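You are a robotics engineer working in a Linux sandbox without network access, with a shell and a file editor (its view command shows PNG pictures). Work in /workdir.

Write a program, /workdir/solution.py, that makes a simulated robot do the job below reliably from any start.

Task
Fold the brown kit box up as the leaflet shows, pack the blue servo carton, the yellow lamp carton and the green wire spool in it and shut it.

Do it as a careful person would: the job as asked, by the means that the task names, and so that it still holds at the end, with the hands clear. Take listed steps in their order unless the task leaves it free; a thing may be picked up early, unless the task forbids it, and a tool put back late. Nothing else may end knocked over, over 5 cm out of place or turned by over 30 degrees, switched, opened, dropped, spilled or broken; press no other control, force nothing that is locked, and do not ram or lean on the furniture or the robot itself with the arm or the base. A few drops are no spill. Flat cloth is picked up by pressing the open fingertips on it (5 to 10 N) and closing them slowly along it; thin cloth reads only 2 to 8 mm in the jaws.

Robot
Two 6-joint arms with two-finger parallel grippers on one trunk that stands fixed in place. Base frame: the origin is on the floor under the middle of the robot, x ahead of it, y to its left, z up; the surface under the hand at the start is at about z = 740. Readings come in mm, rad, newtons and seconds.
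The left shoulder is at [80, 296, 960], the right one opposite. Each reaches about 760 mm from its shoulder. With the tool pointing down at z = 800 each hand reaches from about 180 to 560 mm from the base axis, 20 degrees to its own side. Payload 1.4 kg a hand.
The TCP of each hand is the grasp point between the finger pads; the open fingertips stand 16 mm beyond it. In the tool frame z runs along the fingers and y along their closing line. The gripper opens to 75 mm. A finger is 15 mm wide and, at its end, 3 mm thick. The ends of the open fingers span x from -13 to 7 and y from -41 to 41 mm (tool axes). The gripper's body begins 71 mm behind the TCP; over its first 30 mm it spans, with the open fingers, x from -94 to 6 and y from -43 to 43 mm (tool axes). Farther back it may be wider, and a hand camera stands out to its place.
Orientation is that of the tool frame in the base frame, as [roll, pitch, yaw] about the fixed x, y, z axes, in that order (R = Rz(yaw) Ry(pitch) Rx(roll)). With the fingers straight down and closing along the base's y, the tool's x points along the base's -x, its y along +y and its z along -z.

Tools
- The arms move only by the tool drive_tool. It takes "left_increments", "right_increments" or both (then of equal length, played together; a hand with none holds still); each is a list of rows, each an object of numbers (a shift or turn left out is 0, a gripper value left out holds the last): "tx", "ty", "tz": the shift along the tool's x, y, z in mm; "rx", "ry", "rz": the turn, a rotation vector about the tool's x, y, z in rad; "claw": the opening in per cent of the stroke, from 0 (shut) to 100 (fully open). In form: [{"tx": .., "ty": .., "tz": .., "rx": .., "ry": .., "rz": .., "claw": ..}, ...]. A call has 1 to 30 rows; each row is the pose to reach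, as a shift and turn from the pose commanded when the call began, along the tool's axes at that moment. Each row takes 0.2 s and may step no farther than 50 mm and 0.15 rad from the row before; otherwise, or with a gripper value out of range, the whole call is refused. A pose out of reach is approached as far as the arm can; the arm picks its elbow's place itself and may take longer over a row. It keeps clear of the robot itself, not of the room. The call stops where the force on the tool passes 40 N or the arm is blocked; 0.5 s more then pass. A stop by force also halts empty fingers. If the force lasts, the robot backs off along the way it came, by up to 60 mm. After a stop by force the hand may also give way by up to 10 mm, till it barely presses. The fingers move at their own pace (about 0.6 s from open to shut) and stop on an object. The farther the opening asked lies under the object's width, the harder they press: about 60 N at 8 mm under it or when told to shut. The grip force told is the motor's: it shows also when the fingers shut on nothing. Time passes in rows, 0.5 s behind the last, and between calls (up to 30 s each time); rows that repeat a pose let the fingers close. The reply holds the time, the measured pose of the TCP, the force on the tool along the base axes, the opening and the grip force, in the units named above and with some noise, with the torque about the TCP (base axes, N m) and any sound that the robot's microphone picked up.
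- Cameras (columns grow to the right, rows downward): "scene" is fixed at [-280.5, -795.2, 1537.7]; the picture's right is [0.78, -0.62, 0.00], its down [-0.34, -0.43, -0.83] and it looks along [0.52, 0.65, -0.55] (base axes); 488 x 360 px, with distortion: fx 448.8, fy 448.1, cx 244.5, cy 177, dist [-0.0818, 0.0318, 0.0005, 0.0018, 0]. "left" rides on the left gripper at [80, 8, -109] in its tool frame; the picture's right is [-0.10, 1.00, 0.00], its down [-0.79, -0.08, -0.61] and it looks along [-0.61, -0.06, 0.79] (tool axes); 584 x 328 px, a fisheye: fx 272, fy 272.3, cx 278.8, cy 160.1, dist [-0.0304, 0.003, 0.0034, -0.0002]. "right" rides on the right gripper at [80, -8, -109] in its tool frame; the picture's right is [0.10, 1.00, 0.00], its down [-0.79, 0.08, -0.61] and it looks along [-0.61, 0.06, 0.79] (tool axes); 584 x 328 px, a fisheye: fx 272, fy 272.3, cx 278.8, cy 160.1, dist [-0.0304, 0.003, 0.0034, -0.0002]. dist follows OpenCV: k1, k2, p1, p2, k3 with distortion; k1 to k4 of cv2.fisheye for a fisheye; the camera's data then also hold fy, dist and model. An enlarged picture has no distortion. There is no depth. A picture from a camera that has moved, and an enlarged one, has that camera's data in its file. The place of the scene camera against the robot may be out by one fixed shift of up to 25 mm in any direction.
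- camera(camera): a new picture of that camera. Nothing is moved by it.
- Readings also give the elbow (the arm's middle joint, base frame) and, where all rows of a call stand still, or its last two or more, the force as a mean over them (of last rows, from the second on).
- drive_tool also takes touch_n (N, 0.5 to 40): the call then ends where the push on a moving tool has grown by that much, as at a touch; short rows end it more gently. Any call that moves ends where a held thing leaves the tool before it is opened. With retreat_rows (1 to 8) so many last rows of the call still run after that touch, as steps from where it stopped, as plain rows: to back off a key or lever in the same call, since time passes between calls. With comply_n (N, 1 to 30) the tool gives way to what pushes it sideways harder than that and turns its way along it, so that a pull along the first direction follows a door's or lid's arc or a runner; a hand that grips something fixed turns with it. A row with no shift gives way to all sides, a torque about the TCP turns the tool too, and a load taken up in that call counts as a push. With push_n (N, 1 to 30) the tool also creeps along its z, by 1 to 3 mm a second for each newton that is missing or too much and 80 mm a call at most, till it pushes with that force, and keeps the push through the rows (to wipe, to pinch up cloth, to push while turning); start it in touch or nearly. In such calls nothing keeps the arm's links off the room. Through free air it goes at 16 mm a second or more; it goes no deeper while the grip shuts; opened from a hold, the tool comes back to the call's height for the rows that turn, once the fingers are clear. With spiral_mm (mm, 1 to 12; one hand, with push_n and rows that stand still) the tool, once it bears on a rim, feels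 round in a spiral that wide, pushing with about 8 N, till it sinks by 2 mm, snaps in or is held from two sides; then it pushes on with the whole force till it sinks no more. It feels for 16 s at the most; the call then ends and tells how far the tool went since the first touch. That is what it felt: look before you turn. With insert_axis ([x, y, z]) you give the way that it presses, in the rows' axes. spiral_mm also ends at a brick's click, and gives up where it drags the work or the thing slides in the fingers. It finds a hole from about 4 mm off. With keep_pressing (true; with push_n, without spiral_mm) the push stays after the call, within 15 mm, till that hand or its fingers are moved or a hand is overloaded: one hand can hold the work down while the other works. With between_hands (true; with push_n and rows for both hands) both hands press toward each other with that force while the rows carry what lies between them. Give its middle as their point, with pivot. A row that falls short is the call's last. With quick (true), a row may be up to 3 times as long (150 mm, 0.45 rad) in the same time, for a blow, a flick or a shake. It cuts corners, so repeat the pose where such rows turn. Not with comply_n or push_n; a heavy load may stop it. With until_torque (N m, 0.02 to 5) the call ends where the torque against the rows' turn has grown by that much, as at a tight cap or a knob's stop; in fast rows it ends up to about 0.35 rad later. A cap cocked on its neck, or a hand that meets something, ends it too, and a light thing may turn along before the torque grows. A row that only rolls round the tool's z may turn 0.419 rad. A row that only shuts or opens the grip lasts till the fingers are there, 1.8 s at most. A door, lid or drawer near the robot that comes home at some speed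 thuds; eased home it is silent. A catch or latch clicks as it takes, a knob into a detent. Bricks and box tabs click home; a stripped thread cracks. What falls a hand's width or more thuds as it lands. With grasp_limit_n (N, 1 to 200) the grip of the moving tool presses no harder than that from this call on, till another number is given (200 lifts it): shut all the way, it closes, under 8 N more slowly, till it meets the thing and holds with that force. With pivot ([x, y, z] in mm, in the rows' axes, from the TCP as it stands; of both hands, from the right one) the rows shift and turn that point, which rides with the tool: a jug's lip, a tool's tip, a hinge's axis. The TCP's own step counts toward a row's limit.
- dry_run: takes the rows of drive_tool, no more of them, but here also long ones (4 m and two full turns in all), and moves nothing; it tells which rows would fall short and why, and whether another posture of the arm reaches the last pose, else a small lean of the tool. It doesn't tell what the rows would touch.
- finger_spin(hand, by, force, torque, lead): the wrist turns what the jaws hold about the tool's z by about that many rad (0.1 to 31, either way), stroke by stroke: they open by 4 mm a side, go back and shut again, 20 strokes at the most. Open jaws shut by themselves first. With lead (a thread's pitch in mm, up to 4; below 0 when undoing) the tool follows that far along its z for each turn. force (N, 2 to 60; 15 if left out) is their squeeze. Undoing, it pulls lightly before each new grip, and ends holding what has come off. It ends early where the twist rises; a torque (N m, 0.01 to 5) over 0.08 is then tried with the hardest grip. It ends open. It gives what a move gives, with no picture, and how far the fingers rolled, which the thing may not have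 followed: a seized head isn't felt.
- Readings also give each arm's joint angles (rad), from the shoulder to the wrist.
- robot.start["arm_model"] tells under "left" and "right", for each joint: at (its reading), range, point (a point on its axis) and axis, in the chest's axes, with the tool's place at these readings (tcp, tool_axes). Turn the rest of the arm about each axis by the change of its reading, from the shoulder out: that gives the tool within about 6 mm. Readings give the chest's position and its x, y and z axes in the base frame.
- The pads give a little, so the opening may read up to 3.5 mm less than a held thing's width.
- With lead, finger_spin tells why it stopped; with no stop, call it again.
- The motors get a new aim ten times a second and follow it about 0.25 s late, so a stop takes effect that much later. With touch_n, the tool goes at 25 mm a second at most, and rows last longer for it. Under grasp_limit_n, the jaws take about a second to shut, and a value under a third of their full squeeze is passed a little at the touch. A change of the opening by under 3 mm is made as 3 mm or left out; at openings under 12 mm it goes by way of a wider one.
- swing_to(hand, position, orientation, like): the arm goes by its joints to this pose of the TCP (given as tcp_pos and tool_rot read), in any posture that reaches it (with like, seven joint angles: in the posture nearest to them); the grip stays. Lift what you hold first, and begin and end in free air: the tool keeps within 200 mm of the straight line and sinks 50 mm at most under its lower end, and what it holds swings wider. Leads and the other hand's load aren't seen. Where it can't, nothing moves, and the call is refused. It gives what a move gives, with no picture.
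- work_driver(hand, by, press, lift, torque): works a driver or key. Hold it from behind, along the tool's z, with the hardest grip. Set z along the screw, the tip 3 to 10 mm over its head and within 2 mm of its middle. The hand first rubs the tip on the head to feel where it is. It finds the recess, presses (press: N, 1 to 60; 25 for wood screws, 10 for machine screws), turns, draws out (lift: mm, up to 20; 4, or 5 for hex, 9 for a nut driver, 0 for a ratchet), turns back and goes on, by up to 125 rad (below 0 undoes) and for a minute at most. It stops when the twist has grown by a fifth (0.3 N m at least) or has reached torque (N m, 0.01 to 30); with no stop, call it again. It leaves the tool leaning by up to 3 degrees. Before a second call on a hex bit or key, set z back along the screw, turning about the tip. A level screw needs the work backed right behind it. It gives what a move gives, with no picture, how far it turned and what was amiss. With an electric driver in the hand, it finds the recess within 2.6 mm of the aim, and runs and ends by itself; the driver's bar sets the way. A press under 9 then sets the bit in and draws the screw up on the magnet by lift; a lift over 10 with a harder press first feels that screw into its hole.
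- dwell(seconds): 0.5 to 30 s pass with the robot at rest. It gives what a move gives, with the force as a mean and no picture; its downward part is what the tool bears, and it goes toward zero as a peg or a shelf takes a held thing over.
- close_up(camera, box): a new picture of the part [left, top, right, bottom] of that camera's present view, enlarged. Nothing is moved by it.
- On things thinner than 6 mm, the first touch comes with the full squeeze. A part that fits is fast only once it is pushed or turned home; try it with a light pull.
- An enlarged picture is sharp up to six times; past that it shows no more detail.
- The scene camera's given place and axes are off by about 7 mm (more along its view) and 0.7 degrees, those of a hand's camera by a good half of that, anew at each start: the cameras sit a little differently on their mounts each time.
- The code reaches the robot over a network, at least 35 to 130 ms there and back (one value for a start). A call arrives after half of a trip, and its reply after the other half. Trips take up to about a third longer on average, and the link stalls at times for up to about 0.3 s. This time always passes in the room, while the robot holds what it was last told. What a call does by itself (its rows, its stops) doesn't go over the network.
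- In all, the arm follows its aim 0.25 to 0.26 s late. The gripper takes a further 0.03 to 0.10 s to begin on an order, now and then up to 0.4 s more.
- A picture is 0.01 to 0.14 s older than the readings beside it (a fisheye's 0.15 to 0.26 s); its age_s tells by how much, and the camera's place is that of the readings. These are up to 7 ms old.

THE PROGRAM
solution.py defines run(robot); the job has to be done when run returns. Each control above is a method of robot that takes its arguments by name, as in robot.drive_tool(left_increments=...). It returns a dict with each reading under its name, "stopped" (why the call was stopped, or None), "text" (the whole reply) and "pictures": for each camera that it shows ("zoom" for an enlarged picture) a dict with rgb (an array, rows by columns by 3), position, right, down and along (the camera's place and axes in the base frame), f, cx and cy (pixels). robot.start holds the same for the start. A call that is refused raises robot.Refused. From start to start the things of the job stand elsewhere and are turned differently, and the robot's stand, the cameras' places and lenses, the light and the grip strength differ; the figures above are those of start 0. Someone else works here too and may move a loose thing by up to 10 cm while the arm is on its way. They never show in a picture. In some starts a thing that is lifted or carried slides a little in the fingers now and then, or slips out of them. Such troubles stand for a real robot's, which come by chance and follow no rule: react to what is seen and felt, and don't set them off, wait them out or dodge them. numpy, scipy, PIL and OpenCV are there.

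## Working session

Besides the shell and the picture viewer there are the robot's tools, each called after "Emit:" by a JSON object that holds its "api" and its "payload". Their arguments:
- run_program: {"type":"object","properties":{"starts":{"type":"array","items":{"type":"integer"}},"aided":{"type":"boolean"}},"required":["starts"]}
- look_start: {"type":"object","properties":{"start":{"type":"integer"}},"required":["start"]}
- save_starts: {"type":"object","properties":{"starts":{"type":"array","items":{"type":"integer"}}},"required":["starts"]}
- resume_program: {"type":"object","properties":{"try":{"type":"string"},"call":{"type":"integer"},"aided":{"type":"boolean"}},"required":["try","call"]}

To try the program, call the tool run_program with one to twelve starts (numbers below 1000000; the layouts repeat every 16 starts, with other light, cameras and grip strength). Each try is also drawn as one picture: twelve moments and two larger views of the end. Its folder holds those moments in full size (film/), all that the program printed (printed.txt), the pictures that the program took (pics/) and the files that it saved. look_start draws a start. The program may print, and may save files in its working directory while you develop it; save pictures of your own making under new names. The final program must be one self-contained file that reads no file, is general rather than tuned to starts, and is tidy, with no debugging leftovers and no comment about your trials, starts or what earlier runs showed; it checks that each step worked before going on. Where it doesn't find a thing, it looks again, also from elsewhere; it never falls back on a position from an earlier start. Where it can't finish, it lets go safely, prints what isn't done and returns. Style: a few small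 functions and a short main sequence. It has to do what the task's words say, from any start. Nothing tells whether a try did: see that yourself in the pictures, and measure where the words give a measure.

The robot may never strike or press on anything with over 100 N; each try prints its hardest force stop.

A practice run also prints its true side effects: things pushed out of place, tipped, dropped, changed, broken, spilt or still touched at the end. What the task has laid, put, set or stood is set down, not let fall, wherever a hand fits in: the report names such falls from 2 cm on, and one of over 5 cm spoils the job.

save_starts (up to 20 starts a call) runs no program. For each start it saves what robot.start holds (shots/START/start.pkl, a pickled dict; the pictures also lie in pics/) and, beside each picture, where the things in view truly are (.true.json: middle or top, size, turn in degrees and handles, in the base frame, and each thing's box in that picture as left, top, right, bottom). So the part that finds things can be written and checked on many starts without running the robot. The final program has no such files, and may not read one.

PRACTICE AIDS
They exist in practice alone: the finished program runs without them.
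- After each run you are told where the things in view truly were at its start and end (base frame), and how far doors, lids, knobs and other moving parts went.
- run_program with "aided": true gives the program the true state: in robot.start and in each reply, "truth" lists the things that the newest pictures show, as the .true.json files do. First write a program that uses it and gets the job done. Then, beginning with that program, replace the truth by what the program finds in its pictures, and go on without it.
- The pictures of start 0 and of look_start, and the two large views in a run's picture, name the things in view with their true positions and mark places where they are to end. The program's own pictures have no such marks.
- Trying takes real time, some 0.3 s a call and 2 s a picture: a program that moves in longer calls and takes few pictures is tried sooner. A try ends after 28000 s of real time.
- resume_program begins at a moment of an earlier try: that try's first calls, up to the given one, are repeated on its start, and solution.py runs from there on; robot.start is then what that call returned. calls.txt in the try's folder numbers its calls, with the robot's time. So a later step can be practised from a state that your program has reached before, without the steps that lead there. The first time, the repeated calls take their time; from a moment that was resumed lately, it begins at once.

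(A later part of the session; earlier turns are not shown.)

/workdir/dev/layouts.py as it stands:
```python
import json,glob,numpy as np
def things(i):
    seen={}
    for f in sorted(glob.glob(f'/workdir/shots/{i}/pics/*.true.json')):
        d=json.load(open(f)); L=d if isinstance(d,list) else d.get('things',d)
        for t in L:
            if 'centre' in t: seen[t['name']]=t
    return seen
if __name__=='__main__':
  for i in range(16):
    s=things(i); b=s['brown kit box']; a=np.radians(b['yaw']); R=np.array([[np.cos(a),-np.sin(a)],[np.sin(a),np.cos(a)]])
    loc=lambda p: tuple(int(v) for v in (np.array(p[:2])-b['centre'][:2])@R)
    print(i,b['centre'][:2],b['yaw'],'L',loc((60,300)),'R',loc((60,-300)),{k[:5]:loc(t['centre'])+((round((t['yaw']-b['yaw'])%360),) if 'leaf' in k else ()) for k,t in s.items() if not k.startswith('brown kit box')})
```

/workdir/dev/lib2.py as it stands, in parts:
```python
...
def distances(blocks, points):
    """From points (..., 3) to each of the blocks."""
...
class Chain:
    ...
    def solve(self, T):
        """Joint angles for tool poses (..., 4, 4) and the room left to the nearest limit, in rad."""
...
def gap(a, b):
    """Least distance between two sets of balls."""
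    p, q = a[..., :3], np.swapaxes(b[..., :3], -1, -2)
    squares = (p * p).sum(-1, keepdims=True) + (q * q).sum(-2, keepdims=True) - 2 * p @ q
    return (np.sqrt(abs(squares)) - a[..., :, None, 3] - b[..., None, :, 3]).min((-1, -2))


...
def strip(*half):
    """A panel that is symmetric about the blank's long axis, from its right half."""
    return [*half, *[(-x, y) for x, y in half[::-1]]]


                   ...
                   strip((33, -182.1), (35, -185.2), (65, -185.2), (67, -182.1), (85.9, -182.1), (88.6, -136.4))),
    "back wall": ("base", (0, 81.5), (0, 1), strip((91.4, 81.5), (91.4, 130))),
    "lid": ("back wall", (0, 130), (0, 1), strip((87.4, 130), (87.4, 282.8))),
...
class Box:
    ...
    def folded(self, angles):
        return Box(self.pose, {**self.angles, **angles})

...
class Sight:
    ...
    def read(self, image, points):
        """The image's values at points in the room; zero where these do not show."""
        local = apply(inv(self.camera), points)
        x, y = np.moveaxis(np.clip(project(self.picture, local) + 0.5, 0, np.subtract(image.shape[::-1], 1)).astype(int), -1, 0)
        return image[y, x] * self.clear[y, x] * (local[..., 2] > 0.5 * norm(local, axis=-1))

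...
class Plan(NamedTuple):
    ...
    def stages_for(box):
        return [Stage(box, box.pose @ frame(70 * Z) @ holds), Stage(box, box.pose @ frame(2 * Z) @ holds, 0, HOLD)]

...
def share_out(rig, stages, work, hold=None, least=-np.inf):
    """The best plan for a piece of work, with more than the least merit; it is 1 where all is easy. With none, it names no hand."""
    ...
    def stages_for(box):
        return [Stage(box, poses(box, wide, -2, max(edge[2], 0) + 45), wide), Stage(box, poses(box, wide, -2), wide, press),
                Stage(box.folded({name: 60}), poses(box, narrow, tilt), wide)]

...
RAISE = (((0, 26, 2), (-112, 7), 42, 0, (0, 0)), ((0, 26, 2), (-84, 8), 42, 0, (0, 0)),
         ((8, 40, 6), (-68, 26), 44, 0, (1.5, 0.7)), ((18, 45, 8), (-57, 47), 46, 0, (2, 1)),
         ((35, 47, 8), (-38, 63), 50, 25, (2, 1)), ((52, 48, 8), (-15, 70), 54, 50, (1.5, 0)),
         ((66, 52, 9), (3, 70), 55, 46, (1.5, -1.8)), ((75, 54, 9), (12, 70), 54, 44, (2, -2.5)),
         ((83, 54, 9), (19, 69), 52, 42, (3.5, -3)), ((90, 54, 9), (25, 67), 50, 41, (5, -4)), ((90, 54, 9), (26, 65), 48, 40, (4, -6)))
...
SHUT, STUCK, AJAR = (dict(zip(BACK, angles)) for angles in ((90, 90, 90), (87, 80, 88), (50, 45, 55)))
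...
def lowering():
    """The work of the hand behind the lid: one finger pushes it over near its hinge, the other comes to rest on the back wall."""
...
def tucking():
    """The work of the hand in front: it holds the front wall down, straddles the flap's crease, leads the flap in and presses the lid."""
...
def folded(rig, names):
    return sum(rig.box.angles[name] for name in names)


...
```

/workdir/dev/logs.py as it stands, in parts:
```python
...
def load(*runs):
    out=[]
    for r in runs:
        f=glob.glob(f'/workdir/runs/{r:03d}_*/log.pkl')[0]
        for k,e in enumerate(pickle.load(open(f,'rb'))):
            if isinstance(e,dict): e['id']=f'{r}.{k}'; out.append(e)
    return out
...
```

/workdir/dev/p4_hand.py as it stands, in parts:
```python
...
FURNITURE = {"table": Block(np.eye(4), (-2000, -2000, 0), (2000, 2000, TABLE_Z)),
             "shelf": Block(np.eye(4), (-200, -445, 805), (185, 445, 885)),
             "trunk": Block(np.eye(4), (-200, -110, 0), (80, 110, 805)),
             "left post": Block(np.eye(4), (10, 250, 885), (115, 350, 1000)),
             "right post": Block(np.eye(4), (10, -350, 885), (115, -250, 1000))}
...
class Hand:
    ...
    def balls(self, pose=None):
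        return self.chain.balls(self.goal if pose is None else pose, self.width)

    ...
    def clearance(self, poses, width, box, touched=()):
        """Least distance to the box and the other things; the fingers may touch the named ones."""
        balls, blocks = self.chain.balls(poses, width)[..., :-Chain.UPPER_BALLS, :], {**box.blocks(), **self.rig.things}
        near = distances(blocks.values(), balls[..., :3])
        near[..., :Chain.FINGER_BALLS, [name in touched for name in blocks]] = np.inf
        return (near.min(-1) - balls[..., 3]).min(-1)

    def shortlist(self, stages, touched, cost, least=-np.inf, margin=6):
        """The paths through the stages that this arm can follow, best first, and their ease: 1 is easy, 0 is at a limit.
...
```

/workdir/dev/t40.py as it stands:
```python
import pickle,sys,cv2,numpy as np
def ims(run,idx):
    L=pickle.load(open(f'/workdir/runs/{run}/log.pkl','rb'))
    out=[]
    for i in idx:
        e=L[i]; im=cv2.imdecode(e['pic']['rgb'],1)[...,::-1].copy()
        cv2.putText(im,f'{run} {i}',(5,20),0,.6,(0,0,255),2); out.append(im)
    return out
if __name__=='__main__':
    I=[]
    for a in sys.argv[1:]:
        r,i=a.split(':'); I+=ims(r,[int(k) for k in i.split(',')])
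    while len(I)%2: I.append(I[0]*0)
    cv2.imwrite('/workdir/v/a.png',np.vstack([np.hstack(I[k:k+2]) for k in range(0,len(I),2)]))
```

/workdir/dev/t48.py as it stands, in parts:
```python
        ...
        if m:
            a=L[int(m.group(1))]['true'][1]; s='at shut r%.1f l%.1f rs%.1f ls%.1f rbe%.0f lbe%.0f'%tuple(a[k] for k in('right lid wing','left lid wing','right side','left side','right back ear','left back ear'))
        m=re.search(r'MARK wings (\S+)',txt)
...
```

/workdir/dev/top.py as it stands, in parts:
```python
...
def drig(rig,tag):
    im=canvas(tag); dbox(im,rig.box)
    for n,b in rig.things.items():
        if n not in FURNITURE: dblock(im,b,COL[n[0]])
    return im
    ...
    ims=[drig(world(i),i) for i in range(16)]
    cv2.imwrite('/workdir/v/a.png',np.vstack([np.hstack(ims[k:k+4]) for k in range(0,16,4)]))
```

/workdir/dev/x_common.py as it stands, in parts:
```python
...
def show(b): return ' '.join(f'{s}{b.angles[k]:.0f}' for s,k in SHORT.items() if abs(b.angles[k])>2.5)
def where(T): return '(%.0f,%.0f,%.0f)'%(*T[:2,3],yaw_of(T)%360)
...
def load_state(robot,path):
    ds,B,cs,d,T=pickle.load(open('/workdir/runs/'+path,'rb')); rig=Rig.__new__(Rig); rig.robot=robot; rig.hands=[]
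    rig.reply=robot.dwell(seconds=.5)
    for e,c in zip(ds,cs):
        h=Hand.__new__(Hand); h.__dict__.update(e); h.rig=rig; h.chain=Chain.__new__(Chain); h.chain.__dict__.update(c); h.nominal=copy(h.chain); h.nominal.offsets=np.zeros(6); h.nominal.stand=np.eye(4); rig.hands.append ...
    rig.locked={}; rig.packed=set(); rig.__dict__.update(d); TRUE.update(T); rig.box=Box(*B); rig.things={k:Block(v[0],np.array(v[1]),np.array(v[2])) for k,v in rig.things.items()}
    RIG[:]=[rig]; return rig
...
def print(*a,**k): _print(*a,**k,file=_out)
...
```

```bash
cd /workdir/dev; cat fake.py | head -40; cat > t49.py <<'E'
from top import *
class R(Fake):
    def dwell(s,**k): return s.start
rig=load_state(R(13),sys.argv[1])
print(show(rig.box),where(rig.box.pose),where(rig.edge),{k:where(v.pose) for k,v in rig.things.items() if k not in FURNITURE})
def rep(tag):
    w,h=lowering(),tucking(); out=[]
    for hand in rig.hands:
        out.append((len(hand.shortlist(w.stages_for(rig.box),w.touched,w.cost)[0]),len(hand.shortlist(h.stages_for(rig.box),h.touched,h.cost,margin=12)[0])))
    print(tag,out,round(share_out(rig,w.stages_for(rig.box),w,h).merit,2))
rep('as is'); b=rig.box
for k,v in {'right lid wing':85,'back wall':38,'lid':25}.items():
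    rig.box=b.folded({k:v}); rep(k)
rig.box=b
w=lowering(); hand=rig.hands[1]
for st in w.stages_for(b):
    q,room=hand.chain.solve(st.pose); print((room>0).sum(),hand.clearance(st.pose,st.width,st.box,w.touched).max().round(1),end=' | ')
cv2.imwrite('/workdir/v/a.png',drig(rig,13))
E
export OMP_NUM_THREADS=1; python t49.py 071_start13/end.pkl
```

```text
"""kinematic stand-in for the robot: catches coding errors, refusals and reach problems"""
import sys,pickle,importlib.util,numpy as np
from scipy.spatial.transform import Rotation
spec=importlib.util.spec_from_file_location('sol','/workdir/solution.py'); S=importlib.util.module_from_spec(spec); spec.loader.exec_module(S)
class Fake:
    class Refused(Exception): pass
    def __init__(s,i=2):
        s.start=pickle.load(open(f'/workdir/shots/{i}/start.pkl','rb')); s.r=dict(s.start); s.r['stopped']=None; s.r['text']=''; s.r.pop('truth',None); s.t=0; s.calls=0
        s.T={h:S.frame(s.r[h+'_tcp_pos'],Rotation.from_euler('xyz',s.r[h+'_tool_rot']).as_matrix()) for h in('left','right')}
        s.chain={h:S.Chain(s.start,h) for h in s.T}
    def rep(s,dt):
        s.t+=dt; s.calls+=1; s.r=dict(s.r,clock=s.t)
        for h,T in s.T.items(): s.r[h+'_tcp_pos']=T[:3,3].tolist(); s.r[h+'_tool_rot']=Rotation.from_matrix(T[:3,:3]).as_euler('xyz').tolist()
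        return s.r
    def drive_tool(s,**k):
        for h in s.T:
            rows=k.get(h+'_increments')
            if rows:
                assert 1<=len(rows)<=30; last=np.eye(4); n=len(rows)
                for r in rows:
                    D=S.exp6(np.array([r[a] for a in('tx','ty','tz','rx','ry','rz')])); d=S.log6(np.linalg.inv(last)@D); last=D
                    assert np.linalg.norm(d[:3])<=50 and np.linalg.norm(d[3:])<=.15,d
                    if s.chain[h].solve(s.T[h]@D)[1]<-.02: s.limits=getattr(s,'limits',0)+1
                s.T[h]=s.T[h]@D; s.r[h+'_gripper_width']=r['claw']*.75
        return s.rep(.6+.2*n)
    def swing_to(s,hand,position,orientation): s.T[hand]=S.frame(position,Rotation.from_euler('xyz',orientation).as_matrix()); return s.rep(1.5)
    def dwell(s,seconds): return s.rep(seconds+.6)
    def camera(s,camera): return s.rep(.1)
    def close_up(s,camera,box): return {'pictures':{'zoom':s.start['pictures'][camera]}}
fw90 wt90 iw90 bw32 l19 lf57 rs90 rfe90 rbe96 rlw101 ls90 lfe90 lbe96 llw84 (404,-4,172) (239,0,314) {'leaflet': '(295,-395,214)', 'blue servo carton': '(646,248,14)', 'yellow lamp carton': '(541,206,316)', 'green wire spool': '(575,-260,321)'}
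as is [(0, 15), (0, 0)] -inf
right lid wing [(0, 15), (0, 0)] -inf
back wall [(0, 15), (5, 0)] -0.12
lid [(0, 15), (2, 0)] -0.45
38 20.6 | 39 -1.1 | 39 35.5 | 42 34.4 | 41 32.7 | 40 31.9 | 41 30.4 | 
```

```bash
cd /workdir; grep -H "SAYS" runs/071_start*/dev.txt | grep -v -i "click\|held thing left" | sed -E 's/runs.071_start//; s/.dev.txt: +SAYS//; s/, approached as far as the arm can//; s/; the commanded pose is now the measured one//' | cut -c1-190
```

```text
0 922.1 left hand out of reach: row 5 (row 5: joint 4 at its end (1 is at the shoulder); short by 20.0 mm and 0.0 rad)
0 1167.8 left hand out of reach: row 3 (row 3: joint 4 at its end (1 is at the shoulder); short by 8.0 mm and 0.0 rad)
0 1613.7 right hand out of reach: row 16 (row 16: the arm would meet the robot's body; short by 34.0 mm and 0.087 rad)
0 1814.1 right hand out of reach: row 2 (row 2: joint 4 at its end (1 is at the shoulder); short by 9.0 mm and 0.0 rad)
0 1826.5 right hand out of reach: row 5 (row 5: joint 4 at its end (1 is at the shoulder); short by 16.0 mm and 0.0 rad)
1 1317.0 left hand out of reach: row 4 (row 4: the arm would meet the robot's body; short by 3.0 mm and 0.017 rad)
1 1317.9 left hand out of reach: row 1 (row 1: the arm would meet the robot's body; short by 26.0 mm and 0.07 rad)
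1 1318.7 left hand out of reach: row 1 (row 1: the arm would meet the robot's body; short by 14.0 mm and 0.035 rad)
1 1319.6 left hand out of reach: row 1 (row 1: the arm would meet the robot's body; short by 9.0 mm and 0.017 rad)
1 1340.6 left hand out of reach: row 1 (row 1: the arm would meet the robot's body; short by 23.0 mm and 0.122 rad)
1 1341.8 stopped in row 2 (left hand): the arm was blocked (hand on the robot's body)
11 981.2 left hand out of reach: row 7 (row 7: the arm would meet the robot's body; short by 7.0 mm and 0.017 rad)
11 982.0 left hand out of reach: row 1 (row 1: the arm would meet the robot's body; short by 11.0 mm and 0.017 rad)
15 1144.6 right hand out of reach: row 19 (row 19: joint 4 at its end (1 is at the shoulder); short by 9.0 mm and 0.017 rad)
15 1426.6 the right forearm leant on something, up to 8 N
15 1429.2 right hand out of reach: row 3 (row 3: joint 4 at its end (1 is at the shoulder); short by 5.0 mm and 0.0 rad)
3 729.8 stopped in row 8 (right hand): the arm was blocked
3 1036.1 the left forearm leant on something, up to 7 N
3 1261.8 left hand out of reach: row 2 (row 2: joint 4 at its end (1 is at the shoulder); short by 6.0 mm and 0.0 rad)
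4 959.9 stopped in row 8 (left hand): the force on the tool passed its limit at 40 N (the readings are from after the stop)
7 832.2 stopped in row 9 (right hand): the force on the tool passed its limit at 40 N (the readings are from after the stop)
7 932.0 stopped in row 2 (right hand): the force on the tool passed its limit at 40 N (the readings are from after the stop)
7 940.2 right hand out of reach: row 5 (row 5: joint 4 at its end (1 is at the shoulder); short by 5.0 mm and 0.0 rad)
```

```bash
cd /workdir; sed -n '/^class Chain/,$p' dev/p1_geom.py; awk '$2>1325 && $2<1350 || NR<3' runs/071_start1/calls.txt | cut -c1-160 | head -30
```

```text
class Chain:
    """Forward and inverse kinematics of one arm, from the robot's own arm model."""

    JOINTS = [0, 1, 3, 4, 5, 6]
    FINGER_BALLS, UPPER_BALLS = 10, 3
    MASSES = (0.0, 1.5, 1.0, 0.5, 0.4, 0.7)

    def __init__(self, start, side):
        model = start["arm_model"][side]
        chest = frame(start["chest position"], np.transpose(start["chest axes"]))
        self.at = np.array(model["at"])[self.JOINTS]
        self.low, self.high = np.array(model["range"])[self.JOINTS].T
        self.points = apply(chest, model["point"])[self.JOINTS]
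        self.axes = unit(model["axis"])[self.JOINTS] @ chest[:3, :3].T
        self.tool = chest @ frame(model["tcp"], Rotation.from_matrix(np.transpose(model["tool_axes"])).as_matrix())
        self.sign, self.offsets, self.stand = np.sign(self.axes[0, 2]), np.zeros(6), np.eye(4)
        tool, p, _ = self.joints(np.array([0, 0, 0, 0, np.pi / 2, 0]))
        self.base = p[0, :2]
        self.shoulder = np.array([p[1, 0] - p[0, 0], p[1, 2]])
        self.upper, self.lower, self.link = norm(p[2] - p[1]), norm(p[3] - p[2]), p[4, 2] - p[3, 2]
        self.bend = np.arctan2(p[3, 0] - p[2, 0], p[3, 2] - p[2, 2])
        self.wrist = apply(inv(tool), p[3] + self.link * Z)

    def correct(self, offsets, shift, lean):
        """Give the joints offsets and the stand a lean, such that the tool lies by this shift from where it read at the start."""
        self.offsets, self.stand = offsets, np.eye(4)
        self.stand = frame(self.tool[:3, 3] + shift, rot(Y, lean)) @ frame(-self.pose(self.at)[:3, 3])

    def joints(self, q):
        """Tool pose, and a point on each joint's axis with the axis' direction, for joint angles (..., 6)."""
        turns = rot(self.axes, np.degrees(q + self.offsets - self.at))
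        T = frame(self.points - (turns @ self.points[..., None])[..., 0], turns)
        for k in range(6):
            T[..., k, :, :] = (T[..., k - 1, :, :] if k else self.stand) @ T[..., k, :, :]
        points, axes = ((T[..., :3, :3] @ v[..., None])[..., 0] for v in (self.points, self.axes))
        return T[..., 5, :, :] @ self.tool, points + T[..., :3, 3], axes

    def pose(self, q):
        return self.joints(q)[0]

    def sweep(self, start, end):
        """Tool poses from one set of joint angles to another, a row apart."""
        rate = [self.jacobian(start + k * (end - start)) @ (end - start) for k in (0, 0.5, 1)]
        count = int(max(max(norm(v[:3]) / 35, norm(v[3:]) / 0.112) for v in rate)) + 1
        return self.pose(np.linspace(start, end, count + 1)[1:])

    def jacobian(self, q):
        T, points, axes = self.joints(q)
        return np.c_[np.cross(axes, T[:3, 3] - points), axes].T

    def gravity(self, q):
        """Rough torque of the links' weight on each joint, in N m."""
        T, points, axes = self.joints(q)
        ends = np.vstack([points[1:], apply(T, (-44, 0, -60))])
        moments = np.cross((points + ends)[None] / 2 - points[:, None], -Z) * np.array(self.MASSES)[:, None]
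        return 0.0098 * np.triu(np.einsum("jmk,jk->jm", moments, axes)).sum(1)

    def solve(self, T):
        """Joint angles for tool poses (..., 4, 4) and the room left to the nearest limit, in rad."""
        T = inv(self.stand) @ T
        w = apply(T, self.wrist)
        heading = np.arctan2(w[..., 1] - self.base[1], w[..., 0] - self.base[0])
        c, s = np.cos(heading), np.sin(heading)
        x, z = (np.stack([c * T[..., 0, k] + s * T[..., 1, k], c * T[..., 1, k] - s * T[..., 0, k], T[..., 2, k]], -1)
                for k in (0, 2))
        pitch = np.arctan2(z[..., 0], z[..., 2]) % (2 * np.pi)
        x0 = np.stack([np.cos(pitch), 0 * pitch, -np.sin(pitch)], -1)
        roll = np.arctan2((x * np.cross(z, x0)).sum(-1), (x * x0).sum(-1))
        r = norm(w[..., :2] - self.base, axis=-1) - self.shoulder[0] - self.link * np.sin(pitch)
        h = w[..., 2] - self.shoulder[1] - self.link * np.cos(pitch)
        cosine = (r * r + h * h - self.upper ** 2 - self.lower ** 2) / (2 * self.upper * self.lower)
        knee = np.arccos(np.clip(cosine, -1, 1))
        lift = np.arctan2(r, h) - np.arctan2(self.lower * np.sin(knee), self.upper + self.lower * np.cos(knee))
        elbow = knee - self.bend
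        q = np.stack([self.sign * heading, lift, elbow, pitch - lift - elbow,
                      np.pi / 2 - self.sign * np.arcsin(np.clip(z[..., 1], -1, 1)), self.sign * roll], -1) - self.offsets
        room = np.minimum(q - self.low, self.high - q).min(-1)
        return q, np.minimum(room, np.where(cosine < 1, (knee - 0.25) / 2, 0.875 - cosine))

    def balls(self, T, opening):
        """Balls (x, y, z, radius) that cover the hand, the wrist and the forearm at tool poses (..., 4, 4)."""
        half = opening / 2
        finger = np.array([(-1, half + 1.5, 11, 6), (-6, half + 3, -3, 11), (-8, half + 6, -25, 15), (-20, half + 4, -13, 9), (-28, half + 7, -33, 13)])
        body = [*[(x, y, -57, 17) for x in (-9, -33, -57, -80) for y in (-half - 14, half + 14)],
                *[(x, y, -78, 20) for x in (-12, -44, -79) for y in (-30, 30)], (-80, 0, -102, 18),
                *[(-44, 0, z, 32) for z in (-105, -140, -175)],
                *[(x, 0, -124, 13) for x in (5, 30, 55)], (90, -8 * self.sign, -122, 36)]
        hand = np.vstack([finger, finger * (1, -1, 1, 1), body])
        q = self.solve(T)[0] + self.offsets
        heading, lift, pitch = self.sign * q[..., :1], q[..., 1:2], q[..., 1:4].sum(-1, keepdims=True)
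        out = np.cos(heading) * X + np.sin(heading) * Y
        link, across = np.sin(pitch) * out + np.cos(pitch) * Z, np.sin(pitch) * Z - np.cos(pitch) * out
        wrist = apply(inv(self.stand), apply(T, self.wrist))
        knuckle = wrist - self.link * link
        shoulder = np.r_[self.base, self.shoulder[1]] + self.shoulder[0] * out
        elbow = shoulder + self.upper * (np.sin(lift) * out + np.cos(lift) * Z)
        arm = [wrist + 70 * across, knuckle + 25 * link + 55 * across, *np.linspace(knuckle, elbow, 6), *np.linspace(elbow, shoulder, 6)[1:4]]
        centres = np.concatenate([apply(T, hand[:, :3]), apply(self.stand, np.stack(arm, -2))], -2)
        radii = np.r_[hand[:, 3], 42, 35, [47] * 9]
        return np.concatenate([centres, np.broadcast_to(radii[:, None], centres.shape[:-1] + (1,))], -1)


def gap(a, b):
    """Least distance between two sets of balls."""
    p, q = a[..., :3], np.swapaxes(b[..., :3], -1, -2)
    squares = (p * p).sum(-1, keepdims=True) + (q * q).sum(-2, keepdims=True) - 2 * p @ q
    return (np.sqrt(abs(squares)) - a[..., :, None, 3] - b[..., None, :, 3]).min((-1, -2))
1 1.2 s dwell
2 1.3 s camera
612 1325.2 s drive_tool
613 1326.0 s swing_to
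614 1327.1 s dwell
615 1327.2 s camera
616 1333.3 s dwell
617 1338.9 s drive_tool
618 1340.6 s drive_tool
619 1341.8 s drive_tool
620 1348.7 s drive_tool
```

```bash
cd /workdir; c(){ grep -B$3 -A$4 "SAYS $2" runs/071_start$1/dev.txt | sed -E 's/^ +//; s/ +/ /g; s/\| amiss.*//; s/, approached as far as the arm can//' | cut -c1-170; echo ---; }; c 1 1317.0 7 1; c 11 981.2 5 2; c 15 1426.6 5 1; c 3 729.8 5 3; c 3 1036.1 5 2; c 4 959.9 5 3; c 7 832.2 5 2; c 7 932.0 5 3
```

```text
plan (441,-33,105) 0.5 left way None
see100 r t1281 120/13 (440,-32,105) | true (441,-31,105) lf23 
hold right [-45.1 -5.3 2.5] [0.15, -0.09, -0.99]
see101 l t1290 32/8 (439,-31,104) | true (441,-31,105) lf23 
work left [[0.6, -0.03, -0.8], [-0.8, -0.02, -0.6], [15.03, 194.78, 200.83]]
. pinched [25. -1.6 0. ] [-0.6 0.8 0. ] [23.7 0.1 -1.8] w2 wt92 iw87
. held w2 wt92 iw87 bw39 l21 lf107
SAYS 1317.0 left hand out of reach: row 4 (row 4: the arm would meet the robot's body; short by 3.0 mm and 0.017 rad)
SAYS 1317.9 left hand out of reach: row 1 (row 1: the arm would meet the robot's body; short by 26.0 mm and 0.07 rad)
---
see76 l t963 116/7 (369,-50,210) ls82 | true (371,-48,209) 
PRY inner wall
plan (369,-50,210) 0.03 left way None
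see77 l t979 109/1 (370,-49,209) | true (371,-48,209) 
along 0.0 lean 12 side 1 tilt 28
SAYS 981.2 left hand out of reach: row 7 (row 7: the arm would meet the robot's body; short by 7.0 mm and 0.017 rad)
SAYS 982.0 left hand out of reach: row 1 (row 1: the arm would meet the robot's body; short by 11.0 mm and 0.017 rad)
see78 l t988 170/11 (385,-67,209) wt-3 | true (385,-67,209) 
---
hold left [ 3.1 -23.1 8.3] [-0.29, 0.12, -0.95]
see107 r t1406 88/25 (435,-15,123) | true (431,-24,122) 
work right [[0.84, 0.21, 0.5], [0.54, -0.3, -0.78], [-121.8, 150.15, 118.95]]
. pinched [26.6 13.3 -0. ] [-0.5 0.8 0. ] [23.3 18.9 17.4] w2 l20
. held w2 l20 llw152
SAYS 1426.6 the right forearm leant on something, up to 8 N
SAYS 1429.2 right hand out of reach: row 3 (row 3: joint 4 at its end (1 is at the shoulder); short by 5.0 mm and 0.0 rad)
---
PRY inner wall
plan (372,-114,172) 0.81 right way None
see59 r t718 118/3 (374,-115,171) | true (378,-110,172) wt18 
along 6.666666666666665 lean -12 side -1 tilt 42
. squeezed w70 wt18
SAYS 729.8 stopped in row 8 (right hand): the arm was blocked; the commanded pose is now the measured one
. tilted w44 stopped in row 8 (right hand): wt43 iw6 lfe82
see60 r t736 211/39 (371,-135,171) | true (376,-129,172) wt28 lfe82 
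PUSH right side 95
---
. [ 0. -1.6 2.5] [-0.3 -1.8 -0.5] lag[-0.3 -2.4 0.7] [ 1. -0.2 0.3] wt95 iw84 bw24 l40
. [ 0. -3.2 2.5] [-0.6 -2.7 -0.8] lag[ 0.6 5.1 -6.3] [ 2. -0.5 0.1] wt95 iw84 bw53 l38
. [ 0. -3.2 2.5] [-0.4 -1.7 -1.2] lag[ 0.6 5.2 -7.6] [ 1.6 -0.9 -0.2] wt95 iw84 bw54 l38
. [ 0. -4.3 1.4] [-0.2 -0.9 -1.9] lag[-3. 5.9 -5.2] [ 2. -0.8 -0.2] wt95 iw84 bw72 l38
. [ 0. -4.3 1.4] [-0.2 0.2 -2.3] lag[-4.7 4.7 -2.7] [ 1.3 -0.2 0.2] wt95 iw84 bw72 l37
SAYS 1036.1 the left forearm leant on something, up to 7 N
. [ 0. -6. -0.1] [-0.5 1. -2.4] lag[-2.5 -0.8 -0.5] [ 1.3 -0. 0.2] wt95 iw84 bw85 l32
. held wt95 iw84 bw86 l32
---
TROUBLE the work is out of reach
see73 l t940 255/14 (441,71,169) llw0 | true (441,75,168) 
PUSH right back ear
plan (441,71,169) -0.98 right way None
see74 l t958 199/16 (441,70,169) | true (441,75,168) 
SAYS 959.9 stopped in row 8 (left hand): the force on the tool passed its limit at 40 N (the readings are from after the stop); the commanded pose is now the measured one
hold left [ 20.9 -18.1 2.7] [-0.0, -0.0, -1.0]
see75 r t967 111/37 (440,69,168) | true (441,75,168) 
work right [[-0.39, 0.88, -0.26], [-0.32, -0.39, -0.86], [140.77, 95.57, 53.84]]
---
MARK front 821.3 (394,-43,179) fw90 wt90 iw90 rs90 rfe90 rbe94 ls90 lfe90 lbe88
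PRY lid flap
plan (394,-43,179) 1.0 right way None
see63 r t830 125/19 (393,-42,179) | true (398,-39,179) 
along 0.0 lean 0 side 1 tilt 42
SAYS 832.2 stopped in row 9 (right hand): the force on the tool passed its limit at 40 N (the readings are from after the stop); the commanded pose is now the measured on
see64 r t840 171/6 (396,-29,179) lf0 | true (398,-23,179) 
PRY lid flap
---
hold left [-19.1 -10.4 1.6] [-0.0, -0.0, -1.0]
see72 r t928 120/11 (396,-11,179) lf35 | true (400,-6,179) 
work right [[0.98, -0.15, -0.09], [-0.17, -0.84, -0.52], [-3.13, 356.48, 20.84]]
. [0. 0. 0.] [0. 0. 0.] lag[-1.8 -0.9 0.6] [-0. -0. -0.] l-0 lf32
. [0. 0. 0.] [-0.2 -0.2 -0. ] lag[-0.6 -1.1 0.6] [ 0.4 0.1 -0.3] l-0 lf32
SAYS 932.0 stopped in row 2 (right hand): the force on the tool passed its limit at 40 N (the readings are from after the stop); the commanded pose is now the measured on
. held l-0 lf32
SAYS 940.2 right hand out of reach: row 5 (row 5: joint 4 at its end (1 is at the shoulder); short by 5.0 mm and 0.0 rad)
see73 r t950 176/28 (399,-10,179) bw1 l-0 rbe94 lbe84 | true (400,-6,179) 
---
```

```bash
cd /workdir/dev; cat > t50.py <<'E'
import pickle,sys,re
for run in sys.argv[1:]:
    L=pickle.load(open(f'/workdir/runs/{run}/log.pkl','rb')); txt=open(f'/workdir/runs/{run}/dev.txt').read()
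    t=txt[txt.index('MARK pried'):]; last=None; out=[]
    for m in re.finditer(r'see(\d+) [lr] |SLIDE \[[^]]*\] (\w+)|(ROLL|SEAT|RAISE LID|SHUT|PUSH [a-z ]+|TWIST [a-z ]+)',t):
        if m[1]:
            a=L[int(m[1])]['true'][1]; s='%.1f/%.1f'%(a['right side'],a['left side'])
            if s!=last: out.append(s); last=s
        else: out.append('slide-'+m[2][0] if m[2] else m[3].strip().replace(' ','_'))
    print(run,' '.join(out))
E
python t50.py 071_start0 071_start11 071_start3 071_start9 071_start12
```

```text
071_start0 ROLL slide-r 91.9/91.9 89.7/91.9 90.5/91.5 SEAT RAISE_LID 90.4/91.4 TWIST_right_lid_wing slide-r 88.9/91.4 slide-l 88.9/90.8 89.3/90.8 89.7/90.8 TWIST_left_lid_wing slide-l 89.7/90.7 slide-r TWIST_lid_flap slide-r slide-r SHUT 89.8/90.6 TWIST_right_lid_wing TWIST_left_lid_wing slide-r 90.6/90.6 TWIST_lid_flap slide-l 90.6/89.6 SHUT SHUT SHUT SHUT
071_start11 ROLL slide-l 88.5/91.9 88.5/88.4 90.6/90.4 SEAT RAISE_LID 90.5/90.4 TWIST_right_lid_wing slide-r slide-r 89.2/90.4 slide-l 89.2/90.3 89.3/90.2 TWIST_left_lid_wing slide-l 89.3/90.1 slide-r 89.2/90.1 89.3/90.1 TWIST_lid_flap slide-r 89.4/90.1 89.3/90.0 slide-r slide-r SHUT 89.4/90.0 89.5/90.0
071_start3 ROLL slide-r 91.9/88.0 90.1/88.0 91.5/90.6 SEAT RAISE_LID 91.4/90.6 TWIST_right_lid_wing slide-r 89.7/90.6 slide-r slide-l 89.7/89.7 slide-l 89.8/89.8 TWIST_left_lid_wing slide-l slide-r TWIST_lid_flap slide-r slide-r SHUT
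071_start9 ROLL slide-r 88.7/91.9 89.9/91.9 91.3/91.5 SEAT RAISE_LID TWIST_right_lid_wing slide-r 88.7/91.5 slide-l 88.7/89.2 TWIST_left_lid_wing slide-l slide-r 88.7/89.1 TWIST_lid_flap slide-r 89.2/89.1 slide-r slide-r 89.1/89.1 SHUT 89.4/89.4
071_start12 ROLL 91.9/91.9 91.5/91.5 SEAT RAISE_LID slide-r 89.9/91.5 89.9/91.4 TWIST_right_lid_wing slide-r slide-l 89.9/89.3 slide-l TWIST_left_lid_wing slide-l 89.9/89.0 slide-r 89.8/89.0 TWIST_lid_flap slide-r slide-r 89.6/89.0 SHUT 89.6/89.4
```

```bash
cd /workdir/dev; cat > t51.py <<'E'
from top import *
class R(Fake):
    def dwell(s,**k): return s.start
run,n=sys.argv[1],int(sys.argv[2])
rig=load_state(R(1),run+'/end.pkl'); e=pickle.load(open(f'/workdir/runs/{run}/log.pkl','rb'))[n]
print(e['side'],e['clock'])
for hand,B in zip(rig.hands,e['balls']):
    D=distances(FURNITURE.values(),B[:,:3])-B[:,3:]
    for k,name in enumerate(FURNITURE):
        j=D[:-3,k].argmin()
        if D[j,k]<60: print(hand.side,name,j,B[j].round(),D[j,k].round())
hand=rig.hands[e['side']=='right']; print(e['pose'].round(2).tolist(), hand.chain.solve(e['pose']), gap(*e['balls']))
E
python t51.py 071_start1 102; python t51.py 071_start11 77;  python t40.py 071_start1:102 071_start11:77; sed -n '/SAYS 1319.6/,/see103/p' ../runs/071_start1/dev.txt | cut -c1-150
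```

```text
right 1327.1
[[-0.61, -0.78, -0.12, 303.76], [-0.79, 0.59, 0.19, -112.36], [-0.08, 0.21, -0.98, 979.25], [0.0, 0.0, 0.0, 1.0]] (array([ 0.6,  0.3,  1.5,  1.4,  1.3, -0.3]), np.float64(0.1797203748049898)) 215.82577107612462
left 978.8
left table 5 [269. 111. 792.   6.] 46.0
left shelf 16 [207.  93. 874.  17.] 5.0
[[0.85, 0.49, -0.16, 290.95], [0.48, -0.87, -0.13, 79.14], [-0.21, 0.04, -0.98, 803.45], [0.0, 0.0, 0.0, 1.0]] (array([ 0.8,  0.4,  2.1,  0.7,  1.3, -1.9]), np.float64(0.16326712578665226)) 347.20284717793857
  SAYS 1319.6 left hand out of reach, approached as far as the arm can: row 1 (row 1: the arm would meet the robot's body; short by 9.0 mm and 0.017 r
TROUBLE no free way for the left hand
    see102 r t1327 220/55 (440,-31,105) lf54 | true (440,-31,105)  | amiss iw
MARK wings 1333.3 (440,-31,105) fw90 wt90 iw90 bw43 l17 lf54 rs90 rfe90 rbe92 rlw86 ls90 lfe90 lbe89 llw86
  plan (440,-31,105) -inf None way [[410.0, -20.0, 175.0]]
SLIDE [-15.   5.  35.] right side left 0.96
  SAYS 1340.6 left hand out of reach, approached as far as the arm can: row 1 (row 1: the arm would meet the robot's body; short by 23.0 mm and 0.122 
  SAYS 1341.8 stopped in row 2 (left hand): the arm was blocked (hand on the robot's body); the commanded pose is now the measured one
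    see103 l t1363 109/8 (441,-32,105)  | true (440,-31,105)  
```

```bash
cd /workdir/dev; cat > t52.py <<'E'
from top import *
class R(Fake):
    def dwell(s,**k): return s.start
rig=load_state(R(1),sys.argv[1])
for hand in rig.hands:
    B=hand.balls(); D=distances(FURNITURE.values(),B[:,:3])-B[:,3:]
    print(hand.side,hand.goal[:3].round(2).tolist(),hand.chain.solve(hand.goal))
    for k,name in enumerate(FURNITURE):
        j=D[:-3,k].argmin()
        if D[j,k]<80: print(hand.side,name,j,B[j].round(),D[j,k].round())
    if hand.side=='left': print(B[10:].round().astype(int).tolist())
E
python t52.py 071_start1/wings.pkl; ls ../runs/071_start1/film; python -c "
from PIL import Image
import glob
f=sorted(glob.glob('/workdir/runs/071_start1/film/*'));a=[Image.open(x) for x in (f[8],f[9])]
print(a[0].size)
im=Image.new('RGB',(a[0].width*2,a[0].height));[im.paste(x,(k*a[0].width,0)) for k,x in enumerate(a)];im.save('/workdir/v/a.png')"
```

```text
left [[0.99, 0.01, 0.16, 56.75], [0.11, -0.72, -0.69, 24.88], [0.11, 0.7, -0.71, 1027.39]] (array([ 1.9, -0.6,  2.3,  0.7,  1.9, -1.3]), np.float64(0.7473713264689961))
[[39, 82, 1048, 17], [39, 44, 1085, 17], [15, 79, 1046, 17], [16, 41, 1083, 17], [-9, 77, 1043, 17], [-8, 39, 1080, 17], [-31, 74, 1041, 17], [-31, 36, 1078, 17], [33, 99, 1060, 20], [33, 56, 1102, 20], [1, 95, 1057, 20], [1, 52, 1099, 20], [-34, 91, 1053, 20], [-33, 48, 1095, 20], [-38, 86, 1091, 18], [-3, 92, 1097, 32], [-8, 116, 1122, 32], [-14, 140, 1147, 32], [42, 111, 1116, 13], [67, 114, 1118, 13], [92, 117, 1121, 13], [127, 113, 1129, 36], [-33, 84, 1185, 42], [-18, 124, 1213, 35], [4, 178, 1198, 47], [22, 225, 1194, 47], [41, 272, 1190, 47], [60, 318, 1187, 47], [78, 365, 1183, 47], [97, 412, 1180, 47], [87, 385, 1135, 47], [78, 359, 1091, 47], [68,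 332, 1046, 47]]
right [[-0.61, -0.78, -0.12, 302.01], [-0.79, 0.59, 0.19, -111.87], [-0.08, 0.21, -0.97, 978.73]] (array([ 0.6,  0.3,  1.5,  1.4,  1.3, -0.3]), np.float64(0.18303624497170334))
00_0s.png
01_42s.png
02_114s.png
03_180s.png
04_259s.png
05_375s.png
06_577s.png
07_797s.png
08_1001s.png
09_1174s.png
10_1447s.png
11_1687s.png
(640, 400)
```

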